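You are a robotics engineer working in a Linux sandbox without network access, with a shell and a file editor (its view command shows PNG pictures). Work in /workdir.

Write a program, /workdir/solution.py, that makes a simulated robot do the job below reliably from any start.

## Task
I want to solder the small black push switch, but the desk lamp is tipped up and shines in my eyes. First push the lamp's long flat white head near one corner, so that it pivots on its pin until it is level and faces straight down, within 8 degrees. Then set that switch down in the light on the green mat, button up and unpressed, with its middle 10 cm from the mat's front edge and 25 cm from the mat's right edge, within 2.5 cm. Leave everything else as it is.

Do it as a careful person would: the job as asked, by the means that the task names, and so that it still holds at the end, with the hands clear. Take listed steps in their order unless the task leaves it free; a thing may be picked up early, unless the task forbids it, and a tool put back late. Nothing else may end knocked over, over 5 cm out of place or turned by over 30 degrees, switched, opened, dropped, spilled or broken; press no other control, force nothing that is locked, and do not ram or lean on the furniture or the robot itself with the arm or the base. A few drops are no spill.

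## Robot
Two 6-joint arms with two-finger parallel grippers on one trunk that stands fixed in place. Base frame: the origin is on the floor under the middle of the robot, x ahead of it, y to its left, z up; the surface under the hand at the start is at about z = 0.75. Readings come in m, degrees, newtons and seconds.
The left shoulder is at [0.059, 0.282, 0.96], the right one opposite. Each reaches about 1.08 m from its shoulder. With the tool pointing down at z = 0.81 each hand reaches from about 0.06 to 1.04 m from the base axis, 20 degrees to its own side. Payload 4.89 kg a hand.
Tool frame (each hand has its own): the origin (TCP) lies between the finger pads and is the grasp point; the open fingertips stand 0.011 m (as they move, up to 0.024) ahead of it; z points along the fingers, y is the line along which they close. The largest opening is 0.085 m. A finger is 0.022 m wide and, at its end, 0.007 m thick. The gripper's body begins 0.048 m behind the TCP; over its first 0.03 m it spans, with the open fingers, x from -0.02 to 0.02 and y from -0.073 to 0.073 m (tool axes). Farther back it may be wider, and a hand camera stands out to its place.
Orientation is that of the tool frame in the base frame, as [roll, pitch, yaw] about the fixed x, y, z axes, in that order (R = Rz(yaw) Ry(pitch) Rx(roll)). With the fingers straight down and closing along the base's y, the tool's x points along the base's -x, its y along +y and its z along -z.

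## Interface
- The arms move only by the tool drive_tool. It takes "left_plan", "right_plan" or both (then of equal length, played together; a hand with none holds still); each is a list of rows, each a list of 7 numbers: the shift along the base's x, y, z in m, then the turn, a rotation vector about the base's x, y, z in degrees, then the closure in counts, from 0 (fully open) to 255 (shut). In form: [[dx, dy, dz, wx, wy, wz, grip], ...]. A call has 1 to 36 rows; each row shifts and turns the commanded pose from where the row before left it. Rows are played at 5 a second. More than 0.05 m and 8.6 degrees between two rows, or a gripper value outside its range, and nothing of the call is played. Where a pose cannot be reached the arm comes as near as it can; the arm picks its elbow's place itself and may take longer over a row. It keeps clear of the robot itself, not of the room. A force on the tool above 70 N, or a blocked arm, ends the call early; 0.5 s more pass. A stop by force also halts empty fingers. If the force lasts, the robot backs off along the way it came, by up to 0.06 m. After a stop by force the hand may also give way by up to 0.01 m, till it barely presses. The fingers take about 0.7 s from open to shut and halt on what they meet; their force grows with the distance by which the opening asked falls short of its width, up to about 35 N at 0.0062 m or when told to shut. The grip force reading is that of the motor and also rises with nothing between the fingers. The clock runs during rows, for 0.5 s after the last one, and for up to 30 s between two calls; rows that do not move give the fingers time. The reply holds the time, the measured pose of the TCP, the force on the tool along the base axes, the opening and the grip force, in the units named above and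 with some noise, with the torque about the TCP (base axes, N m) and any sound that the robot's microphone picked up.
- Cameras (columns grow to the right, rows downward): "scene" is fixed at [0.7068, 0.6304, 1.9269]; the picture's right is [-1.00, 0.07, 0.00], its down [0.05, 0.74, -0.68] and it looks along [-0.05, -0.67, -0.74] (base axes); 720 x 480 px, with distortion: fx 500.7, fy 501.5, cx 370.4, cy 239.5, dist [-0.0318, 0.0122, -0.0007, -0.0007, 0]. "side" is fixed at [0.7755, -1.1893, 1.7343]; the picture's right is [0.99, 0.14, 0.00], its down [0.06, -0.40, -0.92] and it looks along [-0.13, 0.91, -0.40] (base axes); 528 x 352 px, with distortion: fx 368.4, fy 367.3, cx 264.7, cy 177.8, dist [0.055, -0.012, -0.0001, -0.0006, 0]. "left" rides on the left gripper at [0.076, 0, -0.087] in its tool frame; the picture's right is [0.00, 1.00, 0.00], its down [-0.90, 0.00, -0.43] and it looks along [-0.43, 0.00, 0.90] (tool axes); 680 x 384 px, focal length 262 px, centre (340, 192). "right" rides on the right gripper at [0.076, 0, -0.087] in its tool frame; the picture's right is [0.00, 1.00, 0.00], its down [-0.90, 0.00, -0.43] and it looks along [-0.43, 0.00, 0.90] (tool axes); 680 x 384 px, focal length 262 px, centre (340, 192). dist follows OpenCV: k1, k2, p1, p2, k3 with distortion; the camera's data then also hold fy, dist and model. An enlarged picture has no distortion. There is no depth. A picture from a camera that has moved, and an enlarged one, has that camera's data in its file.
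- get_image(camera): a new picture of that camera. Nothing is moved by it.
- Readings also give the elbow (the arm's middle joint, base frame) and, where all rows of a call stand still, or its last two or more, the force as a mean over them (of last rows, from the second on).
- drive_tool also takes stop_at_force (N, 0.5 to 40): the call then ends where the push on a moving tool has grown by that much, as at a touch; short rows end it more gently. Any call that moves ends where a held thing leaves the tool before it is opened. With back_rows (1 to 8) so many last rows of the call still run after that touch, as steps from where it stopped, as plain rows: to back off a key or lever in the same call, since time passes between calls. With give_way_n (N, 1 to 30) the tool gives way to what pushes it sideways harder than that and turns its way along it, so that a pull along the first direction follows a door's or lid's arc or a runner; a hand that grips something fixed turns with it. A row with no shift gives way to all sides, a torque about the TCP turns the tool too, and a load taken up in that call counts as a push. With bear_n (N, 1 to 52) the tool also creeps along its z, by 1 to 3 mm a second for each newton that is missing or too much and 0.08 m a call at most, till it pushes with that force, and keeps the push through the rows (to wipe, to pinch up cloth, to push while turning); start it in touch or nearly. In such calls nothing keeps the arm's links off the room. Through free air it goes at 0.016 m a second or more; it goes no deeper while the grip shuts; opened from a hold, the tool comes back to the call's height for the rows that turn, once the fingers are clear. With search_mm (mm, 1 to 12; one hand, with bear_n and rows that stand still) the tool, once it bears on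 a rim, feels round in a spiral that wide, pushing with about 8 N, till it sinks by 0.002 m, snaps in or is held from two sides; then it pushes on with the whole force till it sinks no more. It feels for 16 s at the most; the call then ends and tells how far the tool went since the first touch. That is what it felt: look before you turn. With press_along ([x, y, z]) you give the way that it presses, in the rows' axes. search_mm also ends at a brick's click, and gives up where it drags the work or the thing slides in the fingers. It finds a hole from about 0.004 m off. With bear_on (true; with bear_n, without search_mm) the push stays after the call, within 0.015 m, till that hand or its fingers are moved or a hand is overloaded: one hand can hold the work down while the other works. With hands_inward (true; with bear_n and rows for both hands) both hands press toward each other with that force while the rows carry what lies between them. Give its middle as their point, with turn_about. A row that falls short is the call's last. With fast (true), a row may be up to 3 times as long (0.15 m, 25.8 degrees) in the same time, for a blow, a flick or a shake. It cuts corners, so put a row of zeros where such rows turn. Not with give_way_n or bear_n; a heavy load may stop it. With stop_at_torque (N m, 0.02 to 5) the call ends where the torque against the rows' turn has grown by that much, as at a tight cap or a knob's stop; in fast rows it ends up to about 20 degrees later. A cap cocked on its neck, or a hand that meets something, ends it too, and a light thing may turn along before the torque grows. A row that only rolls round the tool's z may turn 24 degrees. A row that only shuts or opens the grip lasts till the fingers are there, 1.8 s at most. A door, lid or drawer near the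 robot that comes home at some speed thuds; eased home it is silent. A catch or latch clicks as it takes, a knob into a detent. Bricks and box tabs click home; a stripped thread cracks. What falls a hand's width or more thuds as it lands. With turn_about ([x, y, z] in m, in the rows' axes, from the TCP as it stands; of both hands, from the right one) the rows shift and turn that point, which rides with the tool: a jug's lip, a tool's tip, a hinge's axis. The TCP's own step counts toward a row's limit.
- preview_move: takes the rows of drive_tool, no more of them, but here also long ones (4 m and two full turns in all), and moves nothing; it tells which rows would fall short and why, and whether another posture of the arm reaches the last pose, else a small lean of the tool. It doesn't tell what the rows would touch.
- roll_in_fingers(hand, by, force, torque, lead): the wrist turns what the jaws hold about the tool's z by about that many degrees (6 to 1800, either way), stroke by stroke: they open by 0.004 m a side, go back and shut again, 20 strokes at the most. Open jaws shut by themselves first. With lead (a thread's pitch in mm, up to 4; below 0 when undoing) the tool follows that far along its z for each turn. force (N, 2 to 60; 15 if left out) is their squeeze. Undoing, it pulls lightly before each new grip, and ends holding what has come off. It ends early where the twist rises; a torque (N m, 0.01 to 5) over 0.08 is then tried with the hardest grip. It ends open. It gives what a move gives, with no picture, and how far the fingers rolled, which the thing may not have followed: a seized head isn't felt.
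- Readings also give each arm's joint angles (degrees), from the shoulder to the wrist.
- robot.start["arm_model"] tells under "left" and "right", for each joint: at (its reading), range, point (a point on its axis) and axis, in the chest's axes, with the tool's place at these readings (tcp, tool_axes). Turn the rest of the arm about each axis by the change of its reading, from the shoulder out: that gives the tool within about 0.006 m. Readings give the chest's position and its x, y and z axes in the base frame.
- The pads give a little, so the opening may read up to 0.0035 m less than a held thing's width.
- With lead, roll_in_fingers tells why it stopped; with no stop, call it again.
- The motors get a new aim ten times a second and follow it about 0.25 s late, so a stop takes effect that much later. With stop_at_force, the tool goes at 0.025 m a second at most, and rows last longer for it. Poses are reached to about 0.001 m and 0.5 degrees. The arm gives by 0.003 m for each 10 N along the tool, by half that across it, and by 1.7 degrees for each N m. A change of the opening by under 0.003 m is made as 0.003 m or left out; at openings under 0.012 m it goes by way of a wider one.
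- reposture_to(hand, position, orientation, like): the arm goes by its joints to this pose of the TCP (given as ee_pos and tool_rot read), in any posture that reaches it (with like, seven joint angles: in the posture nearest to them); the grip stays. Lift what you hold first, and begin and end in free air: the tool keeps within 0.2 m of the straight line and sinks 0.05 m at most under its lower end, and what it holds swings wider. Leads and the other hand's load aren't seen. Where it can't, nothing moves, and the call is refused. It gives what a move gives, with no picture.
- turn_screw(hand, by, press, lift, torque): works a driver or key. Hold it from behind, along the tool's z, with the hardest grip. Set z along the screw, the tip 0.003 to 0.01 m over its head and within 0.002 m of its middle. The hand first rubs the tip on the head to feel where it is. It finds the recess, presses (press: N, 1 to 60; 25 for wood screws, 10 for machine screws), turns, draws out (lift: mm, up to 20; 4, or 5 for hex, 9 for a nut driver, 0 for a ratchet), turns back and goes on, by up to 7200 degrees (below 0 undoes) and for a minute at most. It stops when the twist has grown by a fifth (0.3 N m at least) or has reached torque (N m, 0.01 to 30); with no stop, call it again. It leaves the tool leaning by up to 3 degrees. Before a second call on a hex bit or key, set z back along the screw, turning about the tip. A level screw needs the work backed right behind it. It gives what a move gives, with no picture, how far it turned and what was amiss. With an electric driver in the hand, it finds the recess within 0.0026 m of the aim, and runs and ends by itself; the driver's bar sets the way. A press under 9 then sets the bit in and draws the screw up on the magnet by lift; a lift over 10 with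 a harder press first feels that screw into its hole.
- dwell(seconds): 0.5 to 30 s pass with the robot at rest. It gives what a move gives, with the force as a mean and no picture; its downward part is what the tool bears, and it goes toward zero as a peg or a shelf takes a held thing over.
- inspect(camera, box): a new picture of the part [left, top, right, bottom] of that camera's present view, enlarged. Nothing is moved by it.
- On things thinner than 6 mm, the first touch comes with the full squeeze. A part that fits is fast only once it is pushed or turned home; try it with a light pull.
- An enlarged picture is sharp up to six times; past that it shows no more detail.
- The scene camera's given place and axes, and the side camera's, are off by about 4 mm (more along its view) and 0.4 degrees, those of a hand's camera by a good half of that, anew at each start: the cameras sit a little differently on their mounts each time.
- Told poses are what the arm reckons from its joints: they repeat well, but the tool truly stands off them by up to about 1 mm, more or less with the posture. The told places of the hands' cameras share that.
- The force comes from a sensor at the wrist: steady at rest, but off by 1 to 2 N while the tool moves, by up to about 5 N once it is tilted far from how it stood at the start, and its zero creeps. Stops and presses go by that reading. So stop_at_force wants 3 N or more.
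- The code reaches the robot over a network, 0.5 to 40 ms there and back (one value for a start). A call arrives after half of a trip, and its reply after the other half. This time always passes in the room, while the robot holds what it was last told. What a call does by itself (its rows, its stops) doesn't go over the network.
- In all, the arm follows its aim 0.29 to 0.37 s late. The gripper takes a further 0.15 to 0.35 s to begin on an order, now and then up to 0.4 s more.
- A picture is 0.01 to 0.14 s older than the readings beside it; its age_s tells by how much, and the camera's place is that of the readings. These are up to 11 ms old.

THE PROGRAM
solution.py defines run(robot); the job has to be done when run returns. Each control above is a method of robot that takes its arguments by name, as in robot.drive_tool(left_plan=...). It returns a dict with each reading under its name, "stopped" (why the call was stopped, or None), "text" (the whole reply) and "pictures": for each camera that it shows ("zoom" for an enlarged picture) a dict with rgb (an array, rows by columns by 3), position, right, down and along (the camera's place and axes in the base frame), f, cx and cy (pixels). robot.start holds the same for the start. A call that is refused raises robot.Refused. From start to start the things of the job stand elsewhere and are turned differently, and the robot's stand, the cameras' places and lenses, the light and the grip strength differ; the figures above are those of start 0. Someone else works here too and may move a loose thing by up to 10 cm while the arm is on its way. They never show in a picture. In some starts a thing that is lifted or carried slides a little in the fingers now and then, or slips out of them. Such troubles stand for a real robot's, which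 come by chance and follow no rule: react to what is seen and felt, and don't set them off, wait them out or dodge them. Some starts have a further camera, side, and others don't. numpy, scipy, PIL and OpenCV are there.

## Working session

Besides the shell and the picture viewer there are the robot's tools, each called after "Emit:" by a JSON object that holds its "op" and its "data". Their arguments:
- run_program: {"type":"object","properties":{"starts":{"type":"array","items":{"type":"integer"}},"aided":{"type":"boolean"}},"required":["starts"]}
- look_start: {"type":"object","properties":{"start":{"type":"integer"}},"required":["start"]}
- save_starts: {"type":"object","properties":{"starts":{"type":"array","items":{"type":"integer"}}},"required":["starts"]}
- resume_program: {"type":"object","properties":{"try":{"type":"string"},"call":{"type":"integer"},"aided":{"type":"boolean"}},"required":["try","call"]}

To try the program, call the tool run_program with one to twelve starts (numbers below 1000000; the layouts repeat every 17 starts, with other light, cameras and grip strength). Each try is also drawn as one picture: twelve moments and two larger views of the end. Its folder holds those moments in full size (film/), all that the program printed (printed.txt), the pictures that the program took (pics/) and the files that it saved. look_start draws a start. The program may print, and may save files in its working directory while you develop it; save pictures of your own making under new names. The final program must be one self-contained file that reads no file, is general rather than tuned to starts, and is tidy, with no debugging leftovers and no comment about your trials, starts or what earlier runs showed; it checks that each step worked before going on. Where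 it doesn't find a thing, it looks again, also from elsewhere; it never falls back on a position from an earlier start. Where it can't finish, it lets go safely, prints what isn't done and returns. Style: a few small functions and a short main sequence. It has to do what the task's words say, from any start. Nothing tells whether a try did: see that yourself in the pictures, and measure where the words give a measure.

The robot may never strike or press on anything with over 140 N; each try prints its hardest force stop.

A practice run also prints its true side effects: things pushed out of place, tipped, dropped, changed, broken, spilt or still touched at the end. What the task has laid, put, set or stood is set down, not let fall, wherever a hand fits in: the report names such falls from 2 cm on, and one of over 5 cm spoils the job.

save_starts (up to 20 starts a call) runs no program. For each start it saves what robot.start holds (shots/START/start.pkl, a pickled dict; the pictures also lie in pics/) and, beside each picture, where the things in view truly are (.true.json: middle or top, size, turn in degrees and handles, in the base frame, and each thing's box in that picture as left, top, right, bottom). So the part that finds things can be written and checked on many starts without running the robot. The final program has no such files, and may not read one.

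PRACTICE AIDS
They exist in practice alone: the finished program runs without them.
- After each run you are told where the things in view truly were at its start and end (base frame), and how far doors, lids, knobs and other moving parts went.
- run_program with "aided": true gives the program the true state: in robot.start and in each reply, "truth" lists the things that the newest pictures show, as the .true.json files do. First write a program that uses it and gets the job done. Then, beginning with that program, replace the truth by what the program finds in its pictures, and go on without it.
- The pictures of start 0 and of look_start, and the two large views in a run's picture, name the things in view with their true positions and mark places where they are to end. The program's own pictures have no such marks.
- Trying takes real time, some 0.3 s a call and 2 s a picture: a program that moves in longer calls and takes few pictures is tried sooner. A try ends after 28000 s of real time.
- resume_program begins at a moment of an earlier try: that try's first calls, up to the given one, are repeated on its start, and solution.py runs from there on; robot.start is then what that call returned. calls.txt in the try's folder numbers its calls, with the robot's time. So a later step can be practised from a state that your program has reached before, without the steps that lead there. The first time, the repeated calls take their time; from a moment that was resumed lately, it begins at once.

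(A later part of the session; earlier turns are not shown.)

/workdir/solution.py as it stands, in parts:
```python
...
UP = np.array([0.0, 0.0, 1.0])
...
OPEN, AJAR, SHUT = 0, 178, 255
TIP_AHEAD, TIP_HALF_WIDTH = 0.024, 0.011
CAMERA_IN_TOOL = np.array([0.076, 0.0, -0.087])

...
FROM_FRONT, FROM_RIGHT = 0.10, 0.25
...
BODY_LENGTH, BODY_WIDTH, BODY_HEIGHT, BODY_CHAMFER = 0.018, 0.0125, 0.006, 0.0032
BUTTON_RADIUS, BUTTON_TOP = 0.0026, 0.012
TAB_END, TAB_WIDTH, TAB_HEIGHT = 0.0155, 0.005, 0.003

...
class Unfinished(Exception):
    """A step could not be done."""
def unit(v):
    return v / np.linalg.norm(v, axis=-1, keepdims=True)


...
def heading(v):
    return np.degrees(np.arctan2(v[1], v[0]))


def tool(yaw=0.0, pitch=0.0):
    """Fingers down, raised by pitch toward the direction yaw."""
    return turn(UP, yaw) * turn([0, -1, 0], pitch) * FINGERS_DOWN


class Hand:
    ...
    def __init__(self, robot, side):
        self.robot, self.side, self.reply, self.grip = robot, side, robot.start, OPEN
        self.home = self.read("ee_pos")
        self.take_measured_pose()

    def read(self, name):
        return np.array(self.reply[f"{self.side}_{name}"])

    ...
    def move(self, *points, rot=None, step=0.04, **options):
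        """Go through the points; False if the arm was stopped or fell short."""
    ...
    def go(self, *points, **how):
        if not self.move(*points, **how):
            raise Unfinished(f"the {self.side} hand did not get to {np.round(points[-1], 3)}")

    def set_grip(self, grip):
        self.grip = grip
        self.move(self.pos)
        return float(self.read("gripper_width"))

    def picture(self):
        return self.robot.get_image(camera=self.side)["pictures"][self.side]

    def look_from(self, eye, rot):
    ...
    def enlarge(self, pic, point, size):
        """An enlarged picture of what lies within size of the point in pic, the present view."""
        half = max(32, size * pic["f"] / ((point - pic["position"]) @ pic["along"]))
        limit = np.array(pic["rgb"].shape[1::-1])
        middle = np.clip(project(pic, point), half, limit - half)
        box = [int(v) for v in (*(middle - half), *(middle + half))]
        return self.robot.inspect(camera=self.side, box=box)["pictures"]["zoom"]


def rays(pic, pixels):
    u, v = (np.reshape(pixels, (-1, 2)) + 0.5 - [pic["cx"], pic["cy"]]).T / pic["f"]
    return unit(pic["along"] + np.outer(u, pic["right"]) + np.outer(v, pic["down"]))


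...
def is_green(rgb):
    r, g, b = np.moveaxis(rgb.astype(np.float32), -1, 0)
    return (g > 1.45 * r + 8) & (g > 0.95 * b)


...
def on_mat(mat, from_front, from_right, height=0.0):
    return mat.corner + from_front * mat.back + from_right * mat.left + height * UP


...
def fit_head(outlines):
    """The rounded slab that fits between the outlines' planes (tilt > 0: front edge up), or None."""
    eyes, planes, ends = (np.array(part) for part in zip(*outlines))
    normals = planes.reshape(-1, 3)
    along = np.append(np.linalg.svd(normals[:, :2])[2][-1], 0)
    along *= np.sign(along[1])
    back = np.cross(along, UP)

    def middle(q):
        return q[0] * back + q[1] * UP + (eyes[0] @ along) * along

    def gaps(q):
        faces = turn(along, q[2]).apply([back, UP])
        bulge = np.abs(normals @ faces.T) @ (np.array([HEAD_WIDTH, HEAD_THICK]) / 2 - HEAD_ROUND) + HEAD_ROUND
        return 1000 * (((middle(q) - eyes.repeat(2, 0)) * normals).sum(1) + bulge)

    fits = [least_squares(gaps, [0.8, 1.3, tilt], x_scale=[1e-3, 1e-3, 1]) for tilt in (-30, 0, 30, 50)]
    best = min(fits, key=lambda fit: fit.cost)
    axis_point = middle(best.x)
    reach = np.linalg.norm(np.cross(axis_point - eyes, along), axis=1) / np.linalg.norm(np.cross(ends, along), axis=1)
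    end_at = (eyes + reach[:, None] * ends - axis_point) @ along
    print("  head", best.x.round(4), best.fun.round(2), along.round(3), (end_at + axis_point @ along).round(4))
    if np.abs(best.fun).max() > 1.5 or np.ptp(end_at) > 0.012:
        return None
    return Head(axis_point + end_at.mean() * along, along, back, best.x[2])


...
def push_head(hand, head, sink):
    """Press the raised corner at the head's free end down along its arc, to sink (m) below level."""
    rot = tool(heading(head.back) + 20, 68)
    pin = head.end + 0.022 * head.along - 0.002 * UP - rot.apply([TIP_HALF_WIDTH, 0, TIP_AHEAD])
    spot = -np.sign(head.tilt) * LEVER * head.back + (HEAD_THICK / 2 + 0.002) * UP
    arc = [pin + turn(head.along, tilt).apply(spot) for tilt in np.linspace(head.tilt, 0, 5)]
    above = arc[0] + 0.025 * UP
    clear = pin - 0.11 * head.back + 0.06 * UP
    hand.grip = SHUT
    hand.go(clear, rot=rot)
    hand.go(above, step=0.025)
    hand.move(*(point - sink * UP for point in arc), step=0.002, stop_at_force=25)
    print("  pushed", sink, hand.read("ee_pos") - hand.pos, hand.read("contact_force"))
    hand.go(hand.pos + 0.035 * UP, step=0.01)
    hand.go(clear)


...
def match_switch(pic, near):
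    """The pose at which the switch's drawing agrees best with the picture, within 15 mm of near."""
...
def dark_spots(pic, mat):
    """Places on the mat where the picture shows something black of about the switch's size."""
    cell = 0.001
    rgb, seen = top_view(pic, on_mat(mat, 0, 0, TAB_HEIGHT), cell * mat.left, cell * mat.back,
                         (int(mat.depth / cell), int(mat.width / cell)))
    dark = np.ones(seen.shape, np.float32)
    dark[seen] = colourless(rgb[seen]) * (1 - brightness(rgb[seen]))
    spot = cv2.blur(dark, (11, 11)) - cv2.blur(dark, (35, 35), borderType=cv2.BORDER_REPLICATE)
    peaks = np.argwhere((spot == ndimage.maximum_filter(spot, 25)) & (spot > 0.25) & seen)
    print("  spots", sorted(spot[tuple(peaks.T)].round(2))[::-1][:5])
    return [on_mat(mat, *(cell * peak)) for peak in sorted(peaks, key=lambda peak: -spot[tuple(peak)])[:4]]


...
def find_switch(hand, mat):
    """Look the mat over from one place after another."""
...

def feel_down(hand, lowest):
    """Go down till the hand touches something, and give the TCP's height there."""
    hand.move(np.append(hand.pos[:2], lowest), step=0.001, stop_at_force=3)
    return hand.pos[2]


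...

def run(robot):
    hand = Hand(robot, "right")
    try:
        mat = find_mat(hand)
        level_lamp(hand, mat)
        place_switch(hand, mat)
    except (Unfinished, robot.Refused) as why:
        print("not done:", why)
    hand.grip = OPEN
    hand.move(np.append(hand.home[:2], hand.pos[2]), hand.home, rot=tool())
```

```bash
cd /workdir && python3 - <<'E'
s=open('solution.py').read()
s=s.replace("BUTTON_RADIUS, BUTTON_TOP = 0.0026, 0.012","BUTTON_RADIUS, BUTTON_TOP = 0.0028, 0.0123")
s=s.replace("TAB_END, TAB_WIDTH, TAB_HEIGHT = 0.0155, 0.005, 0.003","TAB_END, TAB_WIDTH, TAB_HEIGHT = 0.0157, 0.005, 0.0023\nGRIP_HEIGHT = 0.0078")
s=s.replace('''        self.home = self.read("ee_pos")
''','''        self.home = self.read("ee_pos")
        self.camera_error = np.zeros(3)
''')
s=s.replace('''    def picture(self):
        return self.robot.get_image(camera=self.side)["pictures"][self.side]
''','''    def trued(self, pic):
        return {**pic, "position": pic["position"] - self.rot.apply(self.camera_error)}

    def picture(self):
        self.reply = self.robot.get_image(camera=self.side)
        return self.trued(self.reply["pictures"][self.side])
''')
s=s.replace('''return self.robot.inspect(camera=self.side, box=box)["pictures"]["zoom"]''','''return self.trued(self.robot.inspect(camera=self.side, box=box)["pictures"]["zoom"])''')
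a=s.index('def feel_down');b=s.index('def run(')
s=s[:a]+'''def true_up_camera(hand):
    """Learn the camera's offset on its mount from where the shut fingertips show before the mat."""
    pic = hand.picture()
    tip = hand.read("ee_pos") + hand.rot.apply([TIP_HALF_WIDTH, 0, TIP_AHEAD])
    zoom = hand.enlarge(pic, tip, 0.018)
    solid = cv2.morphologyEx(np.uint8(~is_green(cv2.blur(zoom["rgb"], (3, 3)))), cv2.MORPH_OPEN, np.ones((21, 21)))
    labels = cv2.connectedComponents(solid)[1]
    fingers = labels == np.bincount(labels[-1], solid[-1]).argmax()
    top = np.argmax(fingers.sum(1) > 0.006 * zoom["f"] / np.linalg.norm(tip - zoom["position"]))
    ray = rays(zoom, [np.nonzero(fingers[top + 3:top + 13])[1].mean(), top])[0]
    error = zoom["position"] + ray * ((tip - zoom["position"]) @ ray) - tip
    print("  camera", hand.rot.inv().apply(error).round(4))
    if np.linalg.norm(error) < 0.01:
        hand.camera_error += hand.rot.inv().apply(error)


def feel_mat(hand, mat, spot):
    """The mat with its height as the fingertips feel it at a bare spot."""
    hand.grip = SHUT
    hand.go(spot + 0.08 * UP, rot=tool())
    true_up_camera(hand)
    hand.go(spot + (TIP_AHEAD + 0.012) * UP, step=0.02)
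    hand.move(spot + (TIP_AHEAD - 0.012) * UP, step=0.001, stop_at_force=3)
    height = hand.pos[2] - TIP_AHEAD
    hand.go(spot + 0.08 * UP)
    print("  mat touch", height)
    return mat._replace(corner=np.append(mat.corner[:2], height))


def grip_pose(place, lean):
    """The TCP's place and turn at which the fingertips hold the button's sides, above the body."""
    rot = tool(heading(place - SHOULDER), lean)
    outward = unit(np.append((place - SHOULDER)[:2], 0))
    low_corner = place + GRIP_HEIGHT * UP - (0.004 if lean else TIP_HALF_WIDTH) * outward
    return low_corner - rot.apply([TIP_HALF_WIDTH, 0, TIP_AHEAD]), rot


def pick_switch(hand, mat, switch, lean=0):
    hand.grip = AJAR
    place = np.append(switch.place[:2], mat.corner[2])
    tcp, rot = grip_pose(place, lean)
    hand.go(tcp + 0.04 * UP + rot.apply([0.008, 0, 0]), rot=rot)
    pic = hand.picture()
    switch = match_switch(hand.enlarge(pic, place, 0.035), place)
    if switch.score < 0.6:
        return False
    tcp, rot = grip_pose(switch.place, lean)
    hand.go(tcp + 0.012 * UP, rot=rot, step=0.02)
    hand.go(tcp, step=0.003, stop_at_force=6)
    print("  at", (hand.read("ee_pos") - tcp).round(4))
    width = hand.set_grip(SHUT)
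    print("  width", width, hand.read("finger_force"), hand.read("contact_force"))
    hand.enlarge(hand.picture(), switch.place, 0.03)
    hand.go(hand.pos + 0.014 * UP, step=0.003)
    print("  width", hand.read("gripper_width"))
    hand.enlarge(hand.picture(), switch.place + 0.014 * UP, 0.03)
    return 0.002 < hand.read("gripper_width") < 0.015


def set_down(hand, goal, lean=0):
    tcp, rot = grip_pose(goal, lean)
    hand.move(np.append(tcp[:2], hand.pos[2]), rot=rot, step=0.012)
    print("  width", hand.read("gripper_width"), hand.reply["stopped"])
    hand.enlarge(hand.picture(), goal + 0.014 * UP, 0.03)
    hand.move(np.append(hand.pos[:2], tcp[2] + 0.002), step=0.002, stop_at_force=3)
    hand.set_grip(AJAR)
    hand.go(hand.pos + 0.05 * UP, step=0.015)


def place_switch(hand, mat):
    mat = feel_mat(hand, mat, on_mat(mat, FROM_FRONT, FROM_RIGHT))
    goal = on_mat(mat, FROM_FRONT, FROM_RIGHT)
    for _ in range(6):
        switch = find_switch(hand, mat)
        off = np.linalg.norm(switch.place - goal)
        if off < 0.012:
            print(f"switch set down {1000 * off:.0f} mm from its spot")
            return
        if pick_switch(hand, mat, switch):
            set_down(hand, goal)
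        else:
            hand.set_grip(AJAR)
            hand.go(hand.pos + 0.04 * UP)
    raise Unfinished("the switch is not on its spot")


'''+s[b:]
s=s.replace("CAMERA_IN_TOOL =","SHOULDER = np.array([0.06, -0.282, 0.96])\nCAMERA_IN_TOOL =")
s=s.replace('''    print("  spots", sorted(spot[tuple(peaks.T)].round(2))[::-1][:5])\n''','')
s=s.replace('''    print("  pushed", sink, hand.read("ee_pos") - hand.pos, hand.read("contact_force"))\n''','')
s=s.replace('''print("  head", best.x.round(4), best.fun.round(2), along.round(3), (end_at + axis_point @ along).round(4))''','''print("  head", best.x.round(4).tolist(), np.abs(best.fun).max().round(2))''')
open('solution.py','w').write(s)
E
```

```text
(no output)
```

Emit:
{"op": "run_program", "data": {"starts": [4,6,9]}}

```text
start 4: the program crashed; ended at 54 s after 33 calls; force stops 0; side effects: none; picture: runs/008_start4/film.png
truly, at the start (base frame, m): lamp head middle [0.811, 0.105, 1.337], turned to -38.0 degrees (shut -40.0, open 40.0); push switch middle [0.801, -0.063, 0.756], turned -109.0 degrees; craft mat top [0.691, 0.0, 0.753], turned -90.0 degrees
truly, at the end (base frame, m): lamp head middle [0.81, 0.105, 1.337], turned to -2.0 degrees (shut -40.0, open 40.0); push switch middle [0.801, -0.063, 0.756], turned -109.0 degrees; craft mat top [0.691, 0.0, 0.753], turned -90.0 degrees; tape strip middle [0.599, -0.147, 0.754], its own corners [[0.58, -0.137, 0.754], [0.579, -0.156, 0.754], [0.618, -0.157, 0.758], [0.619, -0.138, 0.758]], 100% lying open; glued pencil middle [0.731, 0.048, 0.762], turned 9.0 degrees; tape strip middle [0.601, -0.18, 0.754], its own corners [[0.581, -0.171, 0.754], [0.581, -0.19, 0.754], [0.62, -0.189, 0.758], [0.62, -0.17, 0.758]],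 100% lying open; release card middle [0.601, -0.18, 0.753], turned -87.0 degrees; craft mat middle [0.766, 0.0, 0.751], turned -90.0 degrees; wire middle [0.736, 0.07, 0.772]; glued pencil middle [0.727, 0.083, 0.762], turned 9.0 degrees; taped battery middle [0.744, 0.068, 0.762], turned -81.0 degrees; tape strip middle [0.603, -0.213, 0.754], its own corners [[0.582, -0.206, 0.754], [0.584, -0.224, 0.754], [0.623, -0.22, 0.758], [0.621, -0.202, 0.758]], 100% lying open; pencil middle [0.69, -0.245, 0.756], turned -2.0 degrees; pencil middle [0.695, -0.275, 0.756], turned 2.0 degrees; wire middle [0.784, 0.154, 0.756]; brass wool tin middle [0.52, -0.325, 0.766], turned -90.0 degrees
truly, parts that move: lamp head turns from -40 (shut) to 40 (open) degrees: -38 at the start, -38 to -2 on the way, -2 at the end; glue gun trigger slides from 0 (shut) to 10 (open) mm: -0 at the start, -0 to -0 on the way, -0 at the end
  head [0.8103, 1.3385, 37.4999] 0.54
  head [0.8093, 1.3386, 13.2025] 0.3
  head [0.8093, 1.3392, 3.006] 0.25
  head [0.8093, 1.3389, 0.9802] 0.14
lamp head level within 1.0 degrees
Traceback (most recent call last):
  File "solution.py", line 474, in run
    place_switch(hand, mat)
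    ~~~~~~~~~~~~^^^^^^^^^^^
  File "solution.py", line 453, in place_switch
    mat = feel_mat(hand, mat, on_mat(mat, FROM_FRONT, FROM_RIGHT))
  File "solution.py", line 403, in feel_mat
    true_up_camera(hand)
    ~~~~~~~~~~~~~~^^^^^^
  File "solution.py", line 386, in true_up_camera
    tip = hand.read("ee_pos") + hand.rot.apply([TIP_HALF_WIDTH, 0, TIP_AHEAD])
          ~~~~~~~~~^^^^^^^^^^
  File "solution.py", line 63, in read
    return np.array(self.reply[f"{self.side}_{name}"])
                    ~~~~~~~~~~^^^^^^^^^^^^^^^^^^^^^^^
KeyError: 'right_ee_pos'

start 6: the program crashed; ended at 25 s after 15 calls; force stops 0; side effects: none; picture: runs/008_start6/film.png
truly, at the start (base frame, m): lamp head middle [0.811, 0.155, 1.337], turned to -38.0 degrees (shut -40.0, open 40.0); push switch middle [0.775, -0.002, 0.757], turned -98.0 degrees; craft mat top [0.691, 0.05, 0.753], turned -90.0 degrees
truly, at the end (base frame, m): lamp head middle [0.81, 0.155, 1.337], turned to -0.9 degrees (shut -40.0, open 40.0); push switch middle [0.775, -0.002, 0.757], turned -98.0 degrees; craft mat top [0.691, 0.05, 0.753], turned -90.0 degrees; tape strip middle [0.599, -0.097, 0.754], its own corners [[0.58, -0.087, 0.754], [0.579, -0.106, 0.754], [0.618, -0.107, 0.758], [0.619, -0.088, 0.758]], 100% lying open; glued pencil middle [0.731, 0.098, 0.762], turned 9.0 degrees; tape strip middle [0.601, -0.13, 0.754], its own corners [[0.581, -0.121, 0.754], [0.581, -0.14, 0.754], [0.62, -0.139, 0.758], [0.62, -0.12, 0.758]], 100% lying open; craft mat middle [0.766, 0.05, 0.751], turned -90.0 degrees; release card middle [0.601, -0.13, 0.753], turned -87.0 degrees; wire middle [0.736, 0.12, 0.772]; glued pencil middle [0.727, 0.133, 0.762], turned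 9.0 degrees; taped battery middle [0.744, 0.118, 0.762], turned -81.0 degrees; tape strip middle [0.603, -0.163, 0.754], its own corners [[0.582, -0.156, 0.754], [0.584, -0.174, 0.754], [0.623, -0.17, 0.758], [0.621, -0.152, 0.758]], 100% lying open; pencil middle [0.69, -0.195, 0.756], turned -2.0 degrees; pencil middle [0.695, -0.225, 0.756], turned 2.0 degrees; wire middle [0.784, 0.204, 0.756]; brass wool tin middle [0.52, -0.275, 0.766], turned -90.0 degrees
truly, parts that move: lamp head turns from -40 (shut) to 40 (open) degrees: -38 at the start, -38 to -0.9 on the way, -0.9 at the end; glue gun trigger slides from 0 (shut) to 10 (open) mm: -0 at the start, -0 to -0 on the way, -0 at the end
  head [0.811, 1.3318, 37.3003] 0.75
  head [0.8121, 1.3335, 1.8066] 1.04
lamp head level within 1.8 degrees
Traceback (most recent call last):
  File "solution.py", line 474, in run
    place_switch(hand, mat)
    ~~~~~~~~~~~~^^^^^^^^^^^
  File "solution.py", line 453, in place_switch
    mat = feel_mat(hand, mat, on_mat(mat, FROM_FRONT, FROM_RIGHT))
  File "solution.py", line 403, in feel_mat
    true_up_camera(hand)
    ~~~~~~~~~~~~~~^^^^^^
  File "solution.py", line 386, in true_up_camera
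    tip = hand.read("ee_pos") + hand.rot.apply([TIP_HALF_WIDTH, 0, TIP_AHEAD])
          ~~~~~~~~~^^^^^^^^^^
  File "solution.py", line 63, in read
    return np.array(self.reply[f"{self.side}_{name}"])
                    ~~~~~~~~~~^^^^^^^^^^^^^^^^^^^^^^^
KeyError: 'right_ee_pos'

start 9: the program crashed; ended at 40 s after 24 calls; force stops 0; side effects: none; picture: runs/008_start9/film.png
truly, at the start (base frame, m): lamp head middle [0.861, 0.055, 1.337], turned to -38.0 degrees (shut -40.0, open 40.0); push switch middle [0.832, -0.122, 0.756], turned 147.0 degrees; craft mat top [0.741, -0.05, 0.753], turned -90.0 degrees
truly, at the end (base frame, m): lamp head middle [0.86, 0.055, 1.337], turned to 1.2 degrees (shut -40.0, open 40.0); push switch middle [0.832, -0.122, 0.756], turned 147.0 degrees; craft mat top [0.741, -0.05, 0.753], turned -90.0 degrees; tape strip middle [0.649, -0.197, 0.754], its own corners [[0.63, -0.187, 0.754], [0.629, -0.206, 0.754], [0.668, -0.207, 0.758], [0.669, -0.188, 0.758]], 100% lying open; glued pencil middle [0.781, -0.002, 0.762], turned 9.0 degrees; tape strip middle [0.651, -0.23, 0.754], its own corners [[0.631, -0.221, 0.754], [0.631, -0.24, 0.754], [0.67, -0.239, 0.758], [0.67, -0.22, 0.758]], 100% lying open; craft mat middle [0.816, -0.05, 0.751], turned -90.0 degrees; release card middle [0.651, -0.23, 0.753], turned -87.0 degrees; wire middle [0.786, 0.02, 0.772]; glued pencil middle [0.777, 0.033, 0.762], turned 9.0 degrees; taped battery middle [0.794, 0.018, 0.762], turned -81.0 degrees; tape strip middle [0.653, -0.263, 0.754], its own corners [[0.632, -0.256, 0.754], [0.634, -0.274, 0.754], [0.673, -0.27, 0.758], [0.671, -0.252, 0.758]], 100% lying open; pencil middle [0.74, -0.295,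 0.756], turned -2.0 degrees; pencil middle [0.745, -0.325, 0.756], turned 2.0 degrees; wire middle [0.834, 0.104, 0.756]; brass wool tin middle [0.57, -0.375, 0.766], turned -90.0 degrees
truly, parts that move: lamp head turns from -40 (shut) to 40 (open) degrees: -38 at the start, -38 to 1.2 on the way, 1.2 at the end; glue gun trigger slides from 0 (shut) to 10 (open) mm: -0 at the start, -0 to -0 on the way, -0 at the end
  head [0.8633, 1.3336, 37.4779] 0.41
  head [0.8608, 1.3327, 6.2088] 0.18
  head [0.8627, 1.3338, 0.0234] 0.64
lamp head level within 0.0 degrees
Traceback (most recent call last):
  File "solution.py", line 474, in run
    place_switch(hand, mat)
    ~~~~~~~~~~~~^^^^^^^^^^^
  File "solution.py", line 453, in place_switch
    mat = feel_mat(hand, mat, on_mat(mat, FROM_FRONT, FROM_RIGHT))
  File "solution.py", line 403, in feel_mat
    true_up_camera(hand)
    ~~~~~~~~~~~~~~^^^^^^
  File "solution.py", line 386, in true_up_camera
    tip = hand.read("ee_pos") + hand.rot.apply([TIP_HALF_WIDTH, 0, TIP_AHEAD])
          ~~~~~~~~~^^^^^^^^^^
  File "solution.py", line 63, in read
    return np.array(self.reply[f"{self.side}_{name}"])
                    ~~~~~~~~~~^^^^^^^^^^^^^^^^^^^^^^^
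KeyError: 'right_ee_pos'
```

```bash
cd /workdir && cat -n solution.py
```

```text
     1	"""Level the desk lamp's head with a fingertip, then set the push switch on its spot on the mat."""
     2	from collections import namedtuple
     3	
     4	import cv2
     5	import numpy as np
     6	from scipy import ndimage
     7	from scipy.optimize import least_squares
     8	from scipy.spatial.transform import Rotation
     9	
    10	UP = np.array([0.0, 0.0, 1.0])
    11	FINGERS_DOWN = Rotation.from_euler("y", 180, degrees=True)
    12	OPEN, AJAR, SHUT = 0, 178, 255
    13	TIP_AHEAD, TIP_HALF_WIDTH = 0.024, 0.011
    14	SHOULDER = np.array([0.06, -0.282, 0.96])
    15	CAMERA_IN_TOOL = np.array([0.076, 0.0, -0.087])
    16	
    17	DESK_Z = 0.753
    18	FROM_FRONT, FROM_RIGHT = 0.10, 0.25
    19	
    20	HEAD_WIDTH, HEAD_THICK, HEAD_ROUND = 0.070, 0.019, 0.005
    21	LEVER = 0.024
    22	BODY_LENGTH, BODY_WIDTH, BODY_HEIGHT, BODY_CHAMFER = 0.018, 0.0125, 0.006, 0.0032
    23	BUTTON_RADIUS, BUTTON_TOP = 0.0028, 0.0123
    24	TAB_END, TAB_WIDTH, TAB_HEIGHT = 0.0157, 0.005, 0.0023
    25	GRIP_HEIGHT = 0.0078
    26	
    27	Mat = namedtuple("Mat", "corner back left depth width")
    28	Head = namedtuple("Head", "end along back tilt")
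    29	Switch = namedtuple("Switch", "place yaw score")
    30	
    31	
    32	class Unfinished(Exception):
    33	    """A step could not be done."""
    34	
    35	
    36	def unit(v):
    37	    return v / np.linalg.norm(v, axis=-1, keepdims=True)
    38	
    39	
    40	def turn(axis, degrees):
    41	    return Rotation.from_rotvec(np.multiply(axis, degrees), degrees=True)
    42	
    43	
    44	def heading(v):
    45	    return np.degrees(np.arctan2(v[1], v[0]))
    46	
    47	
    48	def tool(yaw=0.0, pitch=0.0):
    49	    """Fingers down, raised by pitch toward the direction yaw."""
    50	    return turn(UP, yaw) * turn([0, -1, 0], pitch) * FINGERS_DOWN
    51	
    52	
    53	class Hand:
    54	    """One arm, with the pose that it was last told."""
    55	
    56	    def __init__(self, robot, side):
    57	        self.robot, self.side, self.reply, self.grip = robot, side, robot.start, OPEN
    58	        self.home = self.read("ee_pos")
    59	        self.camera_error = np.zeros(3)
    60	        self.take_measured_pose()
    61	
    62	    def read(self, name):
    63	        return np.array(self.reply[f"{self.side}_{name}"])
    64	
    65	    def take_measured_pose(self):
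    66	        self.pos = self.read("ee_pos")
    67	        self.rot = Rotation.from_euler("xyz", self.read("tool_rot"), degrees=True)
    68	
    69	    def move(self, *points, rot=None, step=0.04, **options):
    70	        """Go through the points; False if the arm was stopped or fell short."""
    71	        rows = []
    72	        for point in points:
    73	            shift = point - self.pos
    74	            spin = np.zeros(3) if rot is None else (rot * self.rot.inv()).as_rotvec(degrees=True)
    75	            n = int(np.ceil(max(np.linalg.norm(shift) / step, np.linalg.norm(spin) / 7.5, 1)))
    76	            rows += [[*(shift / n).tolist(), *(spin / n).tolist(), self.grip]] * n
    77	            self.pos, self.rot = np.array(point), self.rot if rot is None else rot
    78	        for i in range(0, len(rows), 36):
    79	            self.reply = self.robot.drive_tool(**{f"{self.side}_plan": rows[i:i + 36]}, **options)
    80	            if self.reply["stopped"]:
    81	                break
    82	        arrived = not self.reply["stopped"] and np.linalg.norm(self.read("ee_pos") - self.pos) < 0.008
    83	        if not arrived:
    84	            self.take_measured_pose()
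    85	        return arrived
    86	
    87	    def go(self, *points, **how):
    88	        if not self.move(*points, **how):
    89	            raise Unfinished(f"the {self.side} hand did not get to {np.round(points[-1], 3)}")
    90	
    91	    def set_grip(self, grip):
    92	        self.grip = grip
    93	        self.move(self.pos)
    94	        return float(self.read("gripper_width"))
    95	
    96	    def trued(self, pic):
    97	        return {**pic, "position": pic["position"] - self.rot.apply(self.camera_error)}
    98	
    99	    def picture(self):
   100	        self.reply = self.robot.get_image(camera=self.side)
   101	        return self.trued(self.reply["pictures"][self.side])
   102	
   103	    def look_from(self, eye, rot):
   104	        self.go(eye - rot.apply(CAMERA_IN_TOOL), rot=rot)
   105	        return self.picture()
   106	
   107	    def enlarge(self, pic, point, size):
   108	        """An enlarged picture of what lies within size of the point in pic, the present view."""
   109	        half = max(32, size * pic["f"] / ((point - pic["position"]) @ pic["along"]))
   110	        limit = np.array(pic["rgb"].shape[1::-1])
   111	        middle = np.clip(project(pic, point), half, limit - half)
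   112	        box = [int(v) for v in (*(middle - half), *(middle + half))]
   113	        return self.trued(self.robot.inspect(camera=self.side, box=box)["pictures"]["zoom"])
   114	
   115	
   116	def rays(pic, pixels):
   117	    u, v = (np.reshape(pixels, (-1, 2)) + 0.5 - [pic["cx"], pic["cy"]]).T / pic["f"]
   118	    return unit(pic["along"] + np.outer(u, pic["right"]) + np.outer(v, pic["down"]))
   119	
   120	
   121	def project(pic, points):
   122	    d = points - pic["position"]
   123	    flat = np.stack([d @ pic["right"], d @ pic["down"]], -1) / np.maximum(d @ pic["along"], 1e-3)[..., None]
   124	    return flat * pic["f"] + [pic["cx"] - 0.5, pic["cy"] - 0.5]
   125	
   126	
   127	def on_plane(pic, pixels, z):
   128	    d = rays(pic, pixels)
   129	    return pic["position"] + d * (z - pic["position"][2]) / d[:, 2:]
   130	
   131	
   132	def top_view(pic, corner, across, down, shape):
   133	    """The picture resampled on a level grid, and which of its cells the picture shows."""
   134	    rows, cols = np.indices(shape)[..., None]
   135	    pixels = project(pic, corner + cols * across + rows * down).astype(np.float32)
   136	    seen = ((pixels > 0) & (pixels < np.subtract(pic["rgb"].shape[1::-1], 1))).all(-1)
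   137	    return cv2.remap(pic["rgb"], pixels, None, cv2.INTER_LINEAR).astype(np.float32), seen
   138	
   139	
   140	# ---------------------------------------------------------------- the mat
   141	
   142	def is_green(rgb):
   143	    r, g, b = np.moveaxis(rgb.astype(np.float32), -1, 0)
   144	    return (g > 1.45 * r + 8) & (g > 0.95 * b)
   145	
   146	
   147	def fit_mat(pics):
   148	    """The rectangle round the largest green patch of each picture, or None."""
   149	    outline = []
   150	    for pic in pics:
   151	        green = cv2.morphologyEx(np.uint8(is_green(pic["rgb"])), cv2.MORPH_CLOSE, np.ones((5, 5)))
   152	        green = cv2.morphologyEx(green, cv2.MORPH_OPEN, np.ones((5, 5)))
   153	        patches = cv2.findContours(green, cv2.RETR_EXTERNAL, cv2.CHAIN_APPROX_NONE)[0]
   154	        patch = max(patches, key=cv2.contourArea, default=None)
   155	        if patch is not None and cv2.contourArea(patch) > 4000:
   156	            outline.append(on_plane(pic, patch, DESK_Z))
   157	    if not outline:
   158	        return None
   159	    outline = np.vstack(outline)
   160	    angle = (cv2.minAreaRect(np.float32(outline[:, :2]))[2] + 45) % 90 - 45
   161	    axes = turn(UP, angle).as_matrix()
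   162	    low, high = np.percentile(outline @ axes, [3, 97], axis=0)
   163	    mat = Mat(axes @ low, axes[:, 0], axes[:, 1], *(high - low)[:2])
   164	    return mat if abs(mat.depth - 0.45) < 0.03 and abs(mat.width - 0.60) < 0.03 else None
   165	
   166	
   167	def on_mat(mat, from_front, from_right, height=0.0):
   168	    return mat.corner + from_front * mat.back + from_right * mat.left + height * UP
   169	
   170	
   171	def find_mat(hand):
   172	    pics = [hand.robot.start["pictures"][side] for side in ("left", "right")]
   173	    for y in (-0.3, -0.1, 0.05):
   174	        if fit_mat(pics):
   175	            break
   176	        pics = pics[-1:] + [hand.look_from(np.array([0.42, y, 1.35]), tool(pitch=15))]
   177	    mat = fit_mat(pics)
   178	    if not mat:
   179	        raise Unfinished("the mat was not found")
   180	    return mat
   181	
   182	
   183	# ---------------------------------------------------------------- the lamp
   184	
   185	def head_blob(rgb, slope):
   186	    """The long, free-standing shape before the smooth blue wall, or None."""
   187	    blue = np.log((rgb[..., 2] + 4) / (rgb[..., 0] + 4))
   188	    thing = (slope > 0.08) | (blue < np.median(blue) - 0.15)
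   189	    thing = ndimage.binary_fill_holes(ndimage.binary_closing(thing, np.ones((3, 7))))
   190	    thing = cv2.morphologyEx(np.uint8(thing), cv2.MORPH_OPEN, np.ones((7, 45)))
   191	    _, labels, stats, _ = cv2.connectedComponentsWithStats(thing)
   192	    height, width = thing.shape
   193	    slabs = [(w, i) for i, (x, y, w, h, area) in enumerate(stats)
   194	             if w > max(110, 2.5 * h) and area > 0.6 * w * h and min(x, y, width - x - w, height - y - h) > 8]
   195	    return labels == max(slabs)[1] if slabs else None
   196	
   197	
   198	def edge_plane(pic, rise, cols, rows, outward):
   199	    """Outward normal of the plane through the camera and the outermost sharp edge near these pixels."""
   200	    edge = []
   201	    for col, row in zip(cols, rows):
   202	        g = rise[row - outward * np.arange(-3, 7), col]
   203	        k = next((k for k in range(1, 9) if g[k] > max(0.08, g[k + 1]) and g[k] >= g[k - 1]), None)
   204	        if k:
   205	            peak = k + 0.5 * (g[k + 1] - g[k - 1]) / (2 * g[k] - g[k - 1] - g[k + 1])
   206	            edge.append([col, row - outward * (peak - 3)])
   207	    if len(edge) < len(cols) / 2:
   208	        edge = np.c_[cols, rows]
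   209	    du, dv, u, v = cv2.fitLine(np.float32(edge), cv2.DIST_L1, 0, 0.01, 0.01).ravel()
   210	    normal = unit(np.cross(*rays(pic, [[u - 50 * du, v - 50 * dv], [u + 50 * du, v + 50 * dv]])))
   211	    return normal * np.sign(normal @ pic["down"]) * outward
   212	
   213	
   214	def head_outline(pic):
   215	    """The camera's place, the planes that touch the head's long edges and the ray to its free end."""
   216	    rgb = cv2.GaussianBlur(pic["rgb"].astype(np.float32), (0, 0), 0.8)
   217	    rise, run = (np.linalg.norm(g, axis=2) / np.median(rgb) for g in np.gradient(rgb, axis=(0, 1)))
   218	    blob = head_blob(rgb, np.hypot(rise, run))
   219	    if blob is None:
   220	        return None
   221	    span = np.flatnonzero(blob.any(0))
   222	    cols = span[len(span) // 5:-len(span) // 4]
   223	    rise = cv2.blur(rise, (7, 1))
   224	    planes = [edge_plane(pic, rise, cols, blob[:, cols].argmax(0), -1),
   225	              edge_plane(pic, rise, cols, len(blob) - 1 - blob[::-1, cols].argmax(0), 1)]
   226	    return pic["position"], planes, rays(pic, [span[0] + 2, np.flatnonzero(blob[:, span[0] + 2]).mean()])[0]
   227	
   228	
   229	def fit_head(outlines):
   230	    """The rounded slab that fits between the outlines' planes (tilt > 0: front edge up), or None."""
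   231	    eyes, planes, ends = (np.array(part) for part in zip(*outlines))
   232	    normals = planes.reshape(-1, 3)
   233	    along = np.append(np.linalg.svd(normals[:, :2])[2][-1], 0)
   234	    along *= np.sign(along[1])
   235	    back = np.cross(along, UP)
   236	
   237	    def middle(q):
   238	        return q[0] * back + q[1] * UP + (eyes[0] @ along) * along
   239	
   240	    def gaps(q):
   241	        faces = turn(along, q[2]).apply([back, UP])
   242	        bulge = np.abs(normals @ faces.T) @ (np.array([HEAD_WIDTH, HEAD_THICK]) / 2 - HEAD_ROUND) + HEAD_ROUND
   243	        return 1000 * (((middle(q) - eyes.repeat(2, 0)) * normals).sum(1) + bulge)
   244	
   245	    fits = [least_squares(gaps, [0.8, 1.3, tilt], x_scale=[1e-3, 1e-3, 1]) for tilt in (-30, 0, 30, 50)]
   246	    best = min(fits, key=lambda fit: fit.cost)
   247	    axis_point = middle(best.x)
   248	    reach = np.linalg.norm(np.cross(axis_point - eyes, along), axis=1) / np.linalg.norm(np.cross(ends, along), axis=1)
   249	    end_at = (eyes + reach[:, None] * ends - axis_point) @ along
   250	    print("  head", best.x.round(4).tolist(), np.abs(best.fun).max().round(2))
   251	    if np.abs(best.fun).max() > 1.5 or np.ptp(end_at) > 0.012:
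   252	        return None
   253	    return Head(axis_point + end_at.mean() * along, along, back, best.x[2])
   254	
   255	
   256	def find_head(hand, mat):
   257	    """Look at the lamp's head from above and from below, and from other places if that fails."""
   258	    hand.grip = OPEN
   259	    y = on_mat(mat, mat.depth / 2, mat.width / 2)[1]
   260	    for aside, lower, raised in ((0.0, 0.0, 0), (-0.05, 0.04, 8), (0.03, -0.03, -8)):
   261	        views = (([0.44, y + aside, 1.47 - abs(lower)], 58 + raised), ([0.52, y + aside, 1.13 + lower], 112 + raised))
   262	        outlines = [head_outline(hand.look_from(np.array(eye), tool(pitch=pitch))) for eye, pitch in views]
   263	        head = all(outlines) and fit_head(outlines)
   264	        if head:
   265	            return head
   266	    raise Unfinished("the lamp's head was not found")
   267	
   268	
   269	def push_head(hand, head, sink):
   270	    """Press the raised corner at the head's free end down along its arc, to sink (m) below level."""
   271	    rot = tool(heading(head.back) + 20, 68)
   272	    pin = head.end + 0.022 * head.along - 0.002 * UP - rot.apply([TIP_HALF_WIDTH, 0, TIP_AHEAD])
   273	    spot = -np.sign(head.tilt) * LEVER * head.back + (HEAD_THICK / 2 + 0.002) * UP
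   274	    arc = [pin + turn(head.along, tilt).apply(spot) for tilt in np.linspace(head.tilt, 0, 5)]
   275	    above = arc[0] + 0.025 * UP
   276	    clear = pin - 0.11 * head.back + 0.06 * UP
   277	    hand.grip = SHUT
   278	    hand.go(clear, rot=rot)
   279	    hand.go(above, step=0.025)
   280	    hand.move(*(point - sink * UP for point in arc), step=0.002, stop_at_force=25)
   281	    hand.go(hand.pos + 0.035 * UP, step=0.01)
   282	    hand.go(clear)
   283	
   284	
   285	def level_lamp(hand, mat):
   286	    """Push short of level first; the tilt that is left tells how much deeper the next push has to go."""
   287	    head, sink = find_head(hand, mat), -0.003
   288	    for _ in range(6):
   289	        if abs(head.tilt) < 3:
   290	            break
   291	        side = np.sign(head.tilt)
   292	        push_head(hand, head, sink)
   293	        head = find_head(hand, mat)
   294	        sink = min(sink + 0.9 * LEVER * np.radians(side * head.tilt), 0.012)
   295	    if abs(head.tilt) > 6:
   296	        raise Unfinished(f"the lamp's head is still tilted by {head.tilt:.0f} degrees")
   297	    print(f"lamp head level within {abs(head.tilt):.1f} degrees")
   298	
   299	
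   300	# ---------------------------------------------------------------- the switch
   301	
   302	def colourless(rgb):
   303	    """1 on black, grey and white, 0 on the mat, in shade too."""
   304	    r, g, b = np.moveaxis(rgb + 10, -1, 0)
   305	    return np.clip((r / g - 0.6) / 0.2, 0, 1) * (r < 1.3 * g) * (b > 0.65 * np.maximum(r, g))
   306	
   307	
   308	def brightness(rgb):
   309	    """0 up to the mat's own brightness, 1 on what is much lighter."""
   310	    return np.clip((rgb.mean(-1) / (np.median(rgb[..., 1]) + 1) - 0.8) / 0.4, 0, 1)
   311	
   312	
   313	def switch_parts():
   314	    """Corner points of the convex parts: the two tabs, then the body and the button."""
   315	    a, b, c = BODY_LENGTH / 2, BODY_WIDTH / 2, BODY_CHAMFER
   316	    tabs = [[(s * x, y, TAB_HEIGHT) for x in (a, TAB_END) for y in (-TAB_WIDTH / 2, TAB_WIDTH / 2)] for s in (1, -1)]
   317	    body = [(s * x, t * y, z) for s in (1, -1) for t in (1, -1) for x, y in ((a, b - c), (a - c, b)) for z in (0, BODY_HEIGHT)]
   318	    button = [(BUTTON_RADIUS * np.cos(t), BUTTON_RADIUS * np.sin(t), z) for t in np.arange(12) * np.pi / 6 for z in (BODY_HEIGHT, BUTTON_TOP)]
   319	    return [np.array(part) for part in (*tabs, body, button)]
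   320	
   321	
   322	def draw_switch(rot, slant, cell, size):
   323	    """Weights for the tabs, the black parts and a rim round them, on a level grid at the tabs' height."""
   324	    drawing = np.zeros((size, size), np.uint8)
   325	    for part, label in zip(switch_parts(), (1, 1, 2, 2)):
   326	        points = rot.apply(part)
   327	        flat = points[:, :2] + np.outer(points[:, 2] - TAB_HEIGHT, slant)
   328	        cv2.fillConvexPoly(drawing, cv2.convexHull(np.int32(16 * (flat / cell + size // 2))), label, shift=4)
   329	    rim = (cv2.dilate(drawing, cv2.getStructuringElement(cv2.MORPH_ELLIPSE, (17, 17))) > 0) & (drawing == 0)
   330	    return [np.float32(part / part.sum()) for part in (drawing == 1, drawing == 2, rim)]
   331	
   332	
   333	def match_switch(pic, near):
   334	    """The pose at which the switch's drawing agrees best with the picture, within 15 mm of near."""
   335	    cell, field, size = 0.0003, 231, 131
   336	    corner = near + [-cell * (field // 2), -cell * (field // 2), TAB_HEIGHT]
   337	    rgb, _ = top_view(pic, corner, np.array([cell, 0, 0]), np.array([0, cell, 0]), (field, field))
   338	    plain = cv2.medianBlur(np.float32(colourless(rgb)), 5)
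   339	    shown = np.dstack([plain, plain * brightness(rgb)]).astype(np.float32)
   340	    sight = near - pic["position"]
   341	    best = None
   342	    for yaw in range(-90, 90, 3):
   343	        tabs, black, rim = draw_switch(turn(UP, yaw), -sight[:2] / sight[2], cell, size)
   344	        weights = np.dstack([0.6 * black + 0.2 * tabs - 0.7 * rim, 0.2 * tabs - 0.5 * black])
   345	        _, score, _, at = cv2.minMaxLoc(cv2.matchTemplate(shown, weights, cv2.TM_CCORR))
   346	        if best is None or score > best.score:
   347	            best = Switch(near + cell * np.append(np.add(at, size // 2 - field // 2), 0), yaw, score)
   348	    print("  switch", best.place.round(4), best.yaw, round(best.score, 2))
   349	    return best
   350	
   351	
   352	def dark_spots(pic, mat):
   353	    """Places on the mat where the picture shows something black of about the switch's size."""
   354	    cell = 0.001
   355	    rgb, seen = top_view(pic, on_mat(mat, 0, 0, TAB_HEIGHT), cell * mat.left, cell * mat.back,
   356	                         (int(mat.depth / cell), int(mat.width / cell)))
   357	    dark = np.ones(seen.shape, np.float32)
   358	    dark[seen] = colourless(rgb[seen]) * (1 - brightness(rgb[seen]))
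   359	    spot = cv2.blur(dark, (11, 11)) - cv2.blur(dark, (35, 35), borderType=cv2.BORDER_REPLICATE)
   360	    peaks = np.argwhere((spot == ndimage.maximum_filter(spot, 25)) & (spot > 0.25) & seen)
   361	    return [on_mat(mat, *(cell * peak)) for peak in sorted(peaks, key=lambda peak: -spot[tuple(peak)])[:4]]
   362	
   363	
   364	def spot_switch(hand, mat, pic):
   365	    for spot in dark_spots(pic, mat):
   366	        switch = match_switch(hand.enlarge(pic, spot, 0.035), spot)
   367	        if switch.score > 0.6:
   368	            return switch
   369	    return None
   370	
   371	
   372	def find_switch(hand, mat):
   373	    """Look the mat over from one place after another."""
   374	    hand.grip = OPEN
   375	    for from_front, from_right, pitch in ((0.05, 0.25, 15), (0.0, 0.30, 0), (0.1, 0.15, 20), (0.1, 0.36, 20)):
   376	        pic = hand.look_from(on_mat(mat, from_front, from_right, 0.28), tool(heading(mat.back), pitch))
   377	        switch = spot_switch(hand, mat, pic)
   378	        if switch:
   379	            return switch
   380	    raise Unfinished("the switch was not found")
   381	
   382	
   383	def true_up_camera(hand):
   384	    """Learn the camera's offset on its mount from where the shut fingertips show before the mat."""
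   385	    pic = hand.picture()
   386	    tip = hand.read("ee_pos") + hand.rot.apply([TIP_HALF_WIDTH, 0, TIP_AHEAD])
   387	    zoom = hand.enlarge(pic, tip, 0.018)
   388	    solid = cv2.morphologyEx(np.uint8(~is_green(cv2.blur(zoom["rgb"], (3, 3)))), cv2.MORPH_OPEN, np.ones((21, 21)))
   389	    labels = cv2.connectedComponents(solid)[1]
   390	    fingers = labels == np.bincount(labels[-1], solid[-1]).argmax()
   391	    top = np.argmax(fingers.sum(1) > 0.006 * zoom["f"] / np.linalg.norm(tip - zoom["position"]))
   392	    ray = rays(zoom, [np.nonzero(fingers[top + 3:top + 13])[1].mean(), top])[0]
   393	    error = zoom["position"] + ray * ((tip - zoom["position"]) @ ray) - tip
   394	    print("  camera", hand.rot.inv().apply(error).round(4))
   395	    if np.linalg.norm(error) < 0.01:
   396	        hand.camera_error += hand.rot.inv().apply(error)
   397	
   398	
   399	def feel_mat(hand, mat, spot):
   400	    """The mat with its height as the fingertips feel it at a bare spot."""
   401	    hand.grip = SHUT
   402	    hand.go(spot + 0.08 * UP, rot=tool())
   403	    true_up_camera(hand)
   404	    hand.go(spot + (TIP_AHEAD + 0.012) * UP, step=0.02)
   405	    hand.move(spot + (TIP_AHEAD - 0.012) * UP, step=0.001, stop_at_force=3)
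   406	    height = hand.pos[2] - TIP_AHEAD
   407	    hand.go(spot + 0.08 * UP)
   408	    print("  mat touch", height)
   409	    return mat._replace(corner=np.append(mat.corner[:2], height))
   410	
   411	
   412	def grip_pose(place, lean):
   413	    """The TCP's place and turn at which the fingertips hold the button's sides, above the body."""
   414	    rot = tool(heading(place - SHOULDER), lean)
   415	    outward = unit(np.append((place - SHOULDER)[:2], 0))
   416	    low_corner = place + GRIP_HEIGHT * UP - (0.004 if lean else TIP_HALF_WIDTH) * outward
   417	    return low_corner - rot.apply([TIP_HALF_WIDTH, 0, TIP_AHEAD]), rot
   418	
   419	
   420	def pick_switch(hand, mat, switch, lean=0):
   421	    hand.grip = AJAR
   422	    place = np.append(switch.place[:2], mat.corner[2])
   423	    tcp, rot = grip_pose(place, lean)
   424	    hand.go(tcp + 0.04 * UP + rot.apply([0.008, 0, 0]), rot=rot)
   425	    pic = hand.picture()
   426	    switch = match_switch(hand.enlarge(pic, place, 0.035), place)
   427	    if switch.score < 0.6:
   428	        return False
   429	    tcp, rot = grip_pose(switch.place, lean)
   430	    hand.go(tcp + 0.012 * UP, rot=rot, step=0.02)
   431	    hand.go(tcp, step=0.003, stop_at_force=6)
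   432	    print("  at", (hand.read("ee_pos") - tcp).round(4))
   433	    width = hand.set_grip(SHUT)
   434	    print("  width", width, hand.read("finger_force"), hand.read("contact_force"))
   435	    hand.enlarge(hand.picture(), switch.place, 0.03)
   436	    hand.go(hand.pos + 0.014 * UP, step=0.003)
   437	    print("  width", hand.read("gripper_width"))
   438	    hand.enlarge(hand.picture(), switch.place + 0.014 * UP, 0.03)
   439	    return 0.002 < hand.read("gripper_width") < 0.015
   440	
   441	
   442	def set_down(hand, goal, lean=0):
   443	    tcp, rot = grip_pose(goal, lean)
   444	    hand.move(np.append(tcp[:2], hand.pos[2]), rot=rot, step=0.012)
   445	    print("  width", hand.read("gripper_width"), hand.reply["stopped"])
   446	    hand.enlarge(hand.picture(), goal + 0.014 * UP, 0.03)
   447	    hand.move(np.append(hand.pos[:2], tcp[2] + 0.002), step=0.002, stop_at_force=3)
   448	    hand.set_grip(AJAR)
   449	    hand.go(hand.pos + 0.05 * UP, step=0.015)
   450	
   451	
   452	def place_switch(hand, mat):
   453	    mat = feel_mat(hand, mat, on_mat(mat, FROM_FRONT, FROM_RIGHT))
   454	    goal = on_mat(mat, FROM_FRONT, FROM_RIGHT)
   455	    for _ in range(6):
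   456	        switch = find_switch(hand, mat)
   457	        off = np.linalg.norm(switch.place - goal)
   458	        if off < 0.012:
   459	            print(f"switch set down {1000 * off:.0f} mm from its spot")
   460	            return
   461	        if pick_switch(hand, mat, switch):
   462	            set_down(hand, goal)
   463	        else:
   464	            hand.set_grip(AJAR)
   465	            hand.go(hand.pos + 0.04 * UP)
   466	    raise Unfinished("the switch is not on its spot")
   467	
   468	
   469	def run(robot):
   470	    hand = Hand(robot, "right")
   471	    try:
   472	        mat = find_mat(hand)
   473	        level_lamp(hand, mat)
   474	        place_switch(hand, mat)
   475	    except (Unfinished, robot.Refused) as why:
   476	        print("not done:", why)
   477	    hand.grip = OPEN
   478	    hand.move(np.append(hand.home[:2], hand.pos[2]), hand.home, rot=tool())
```

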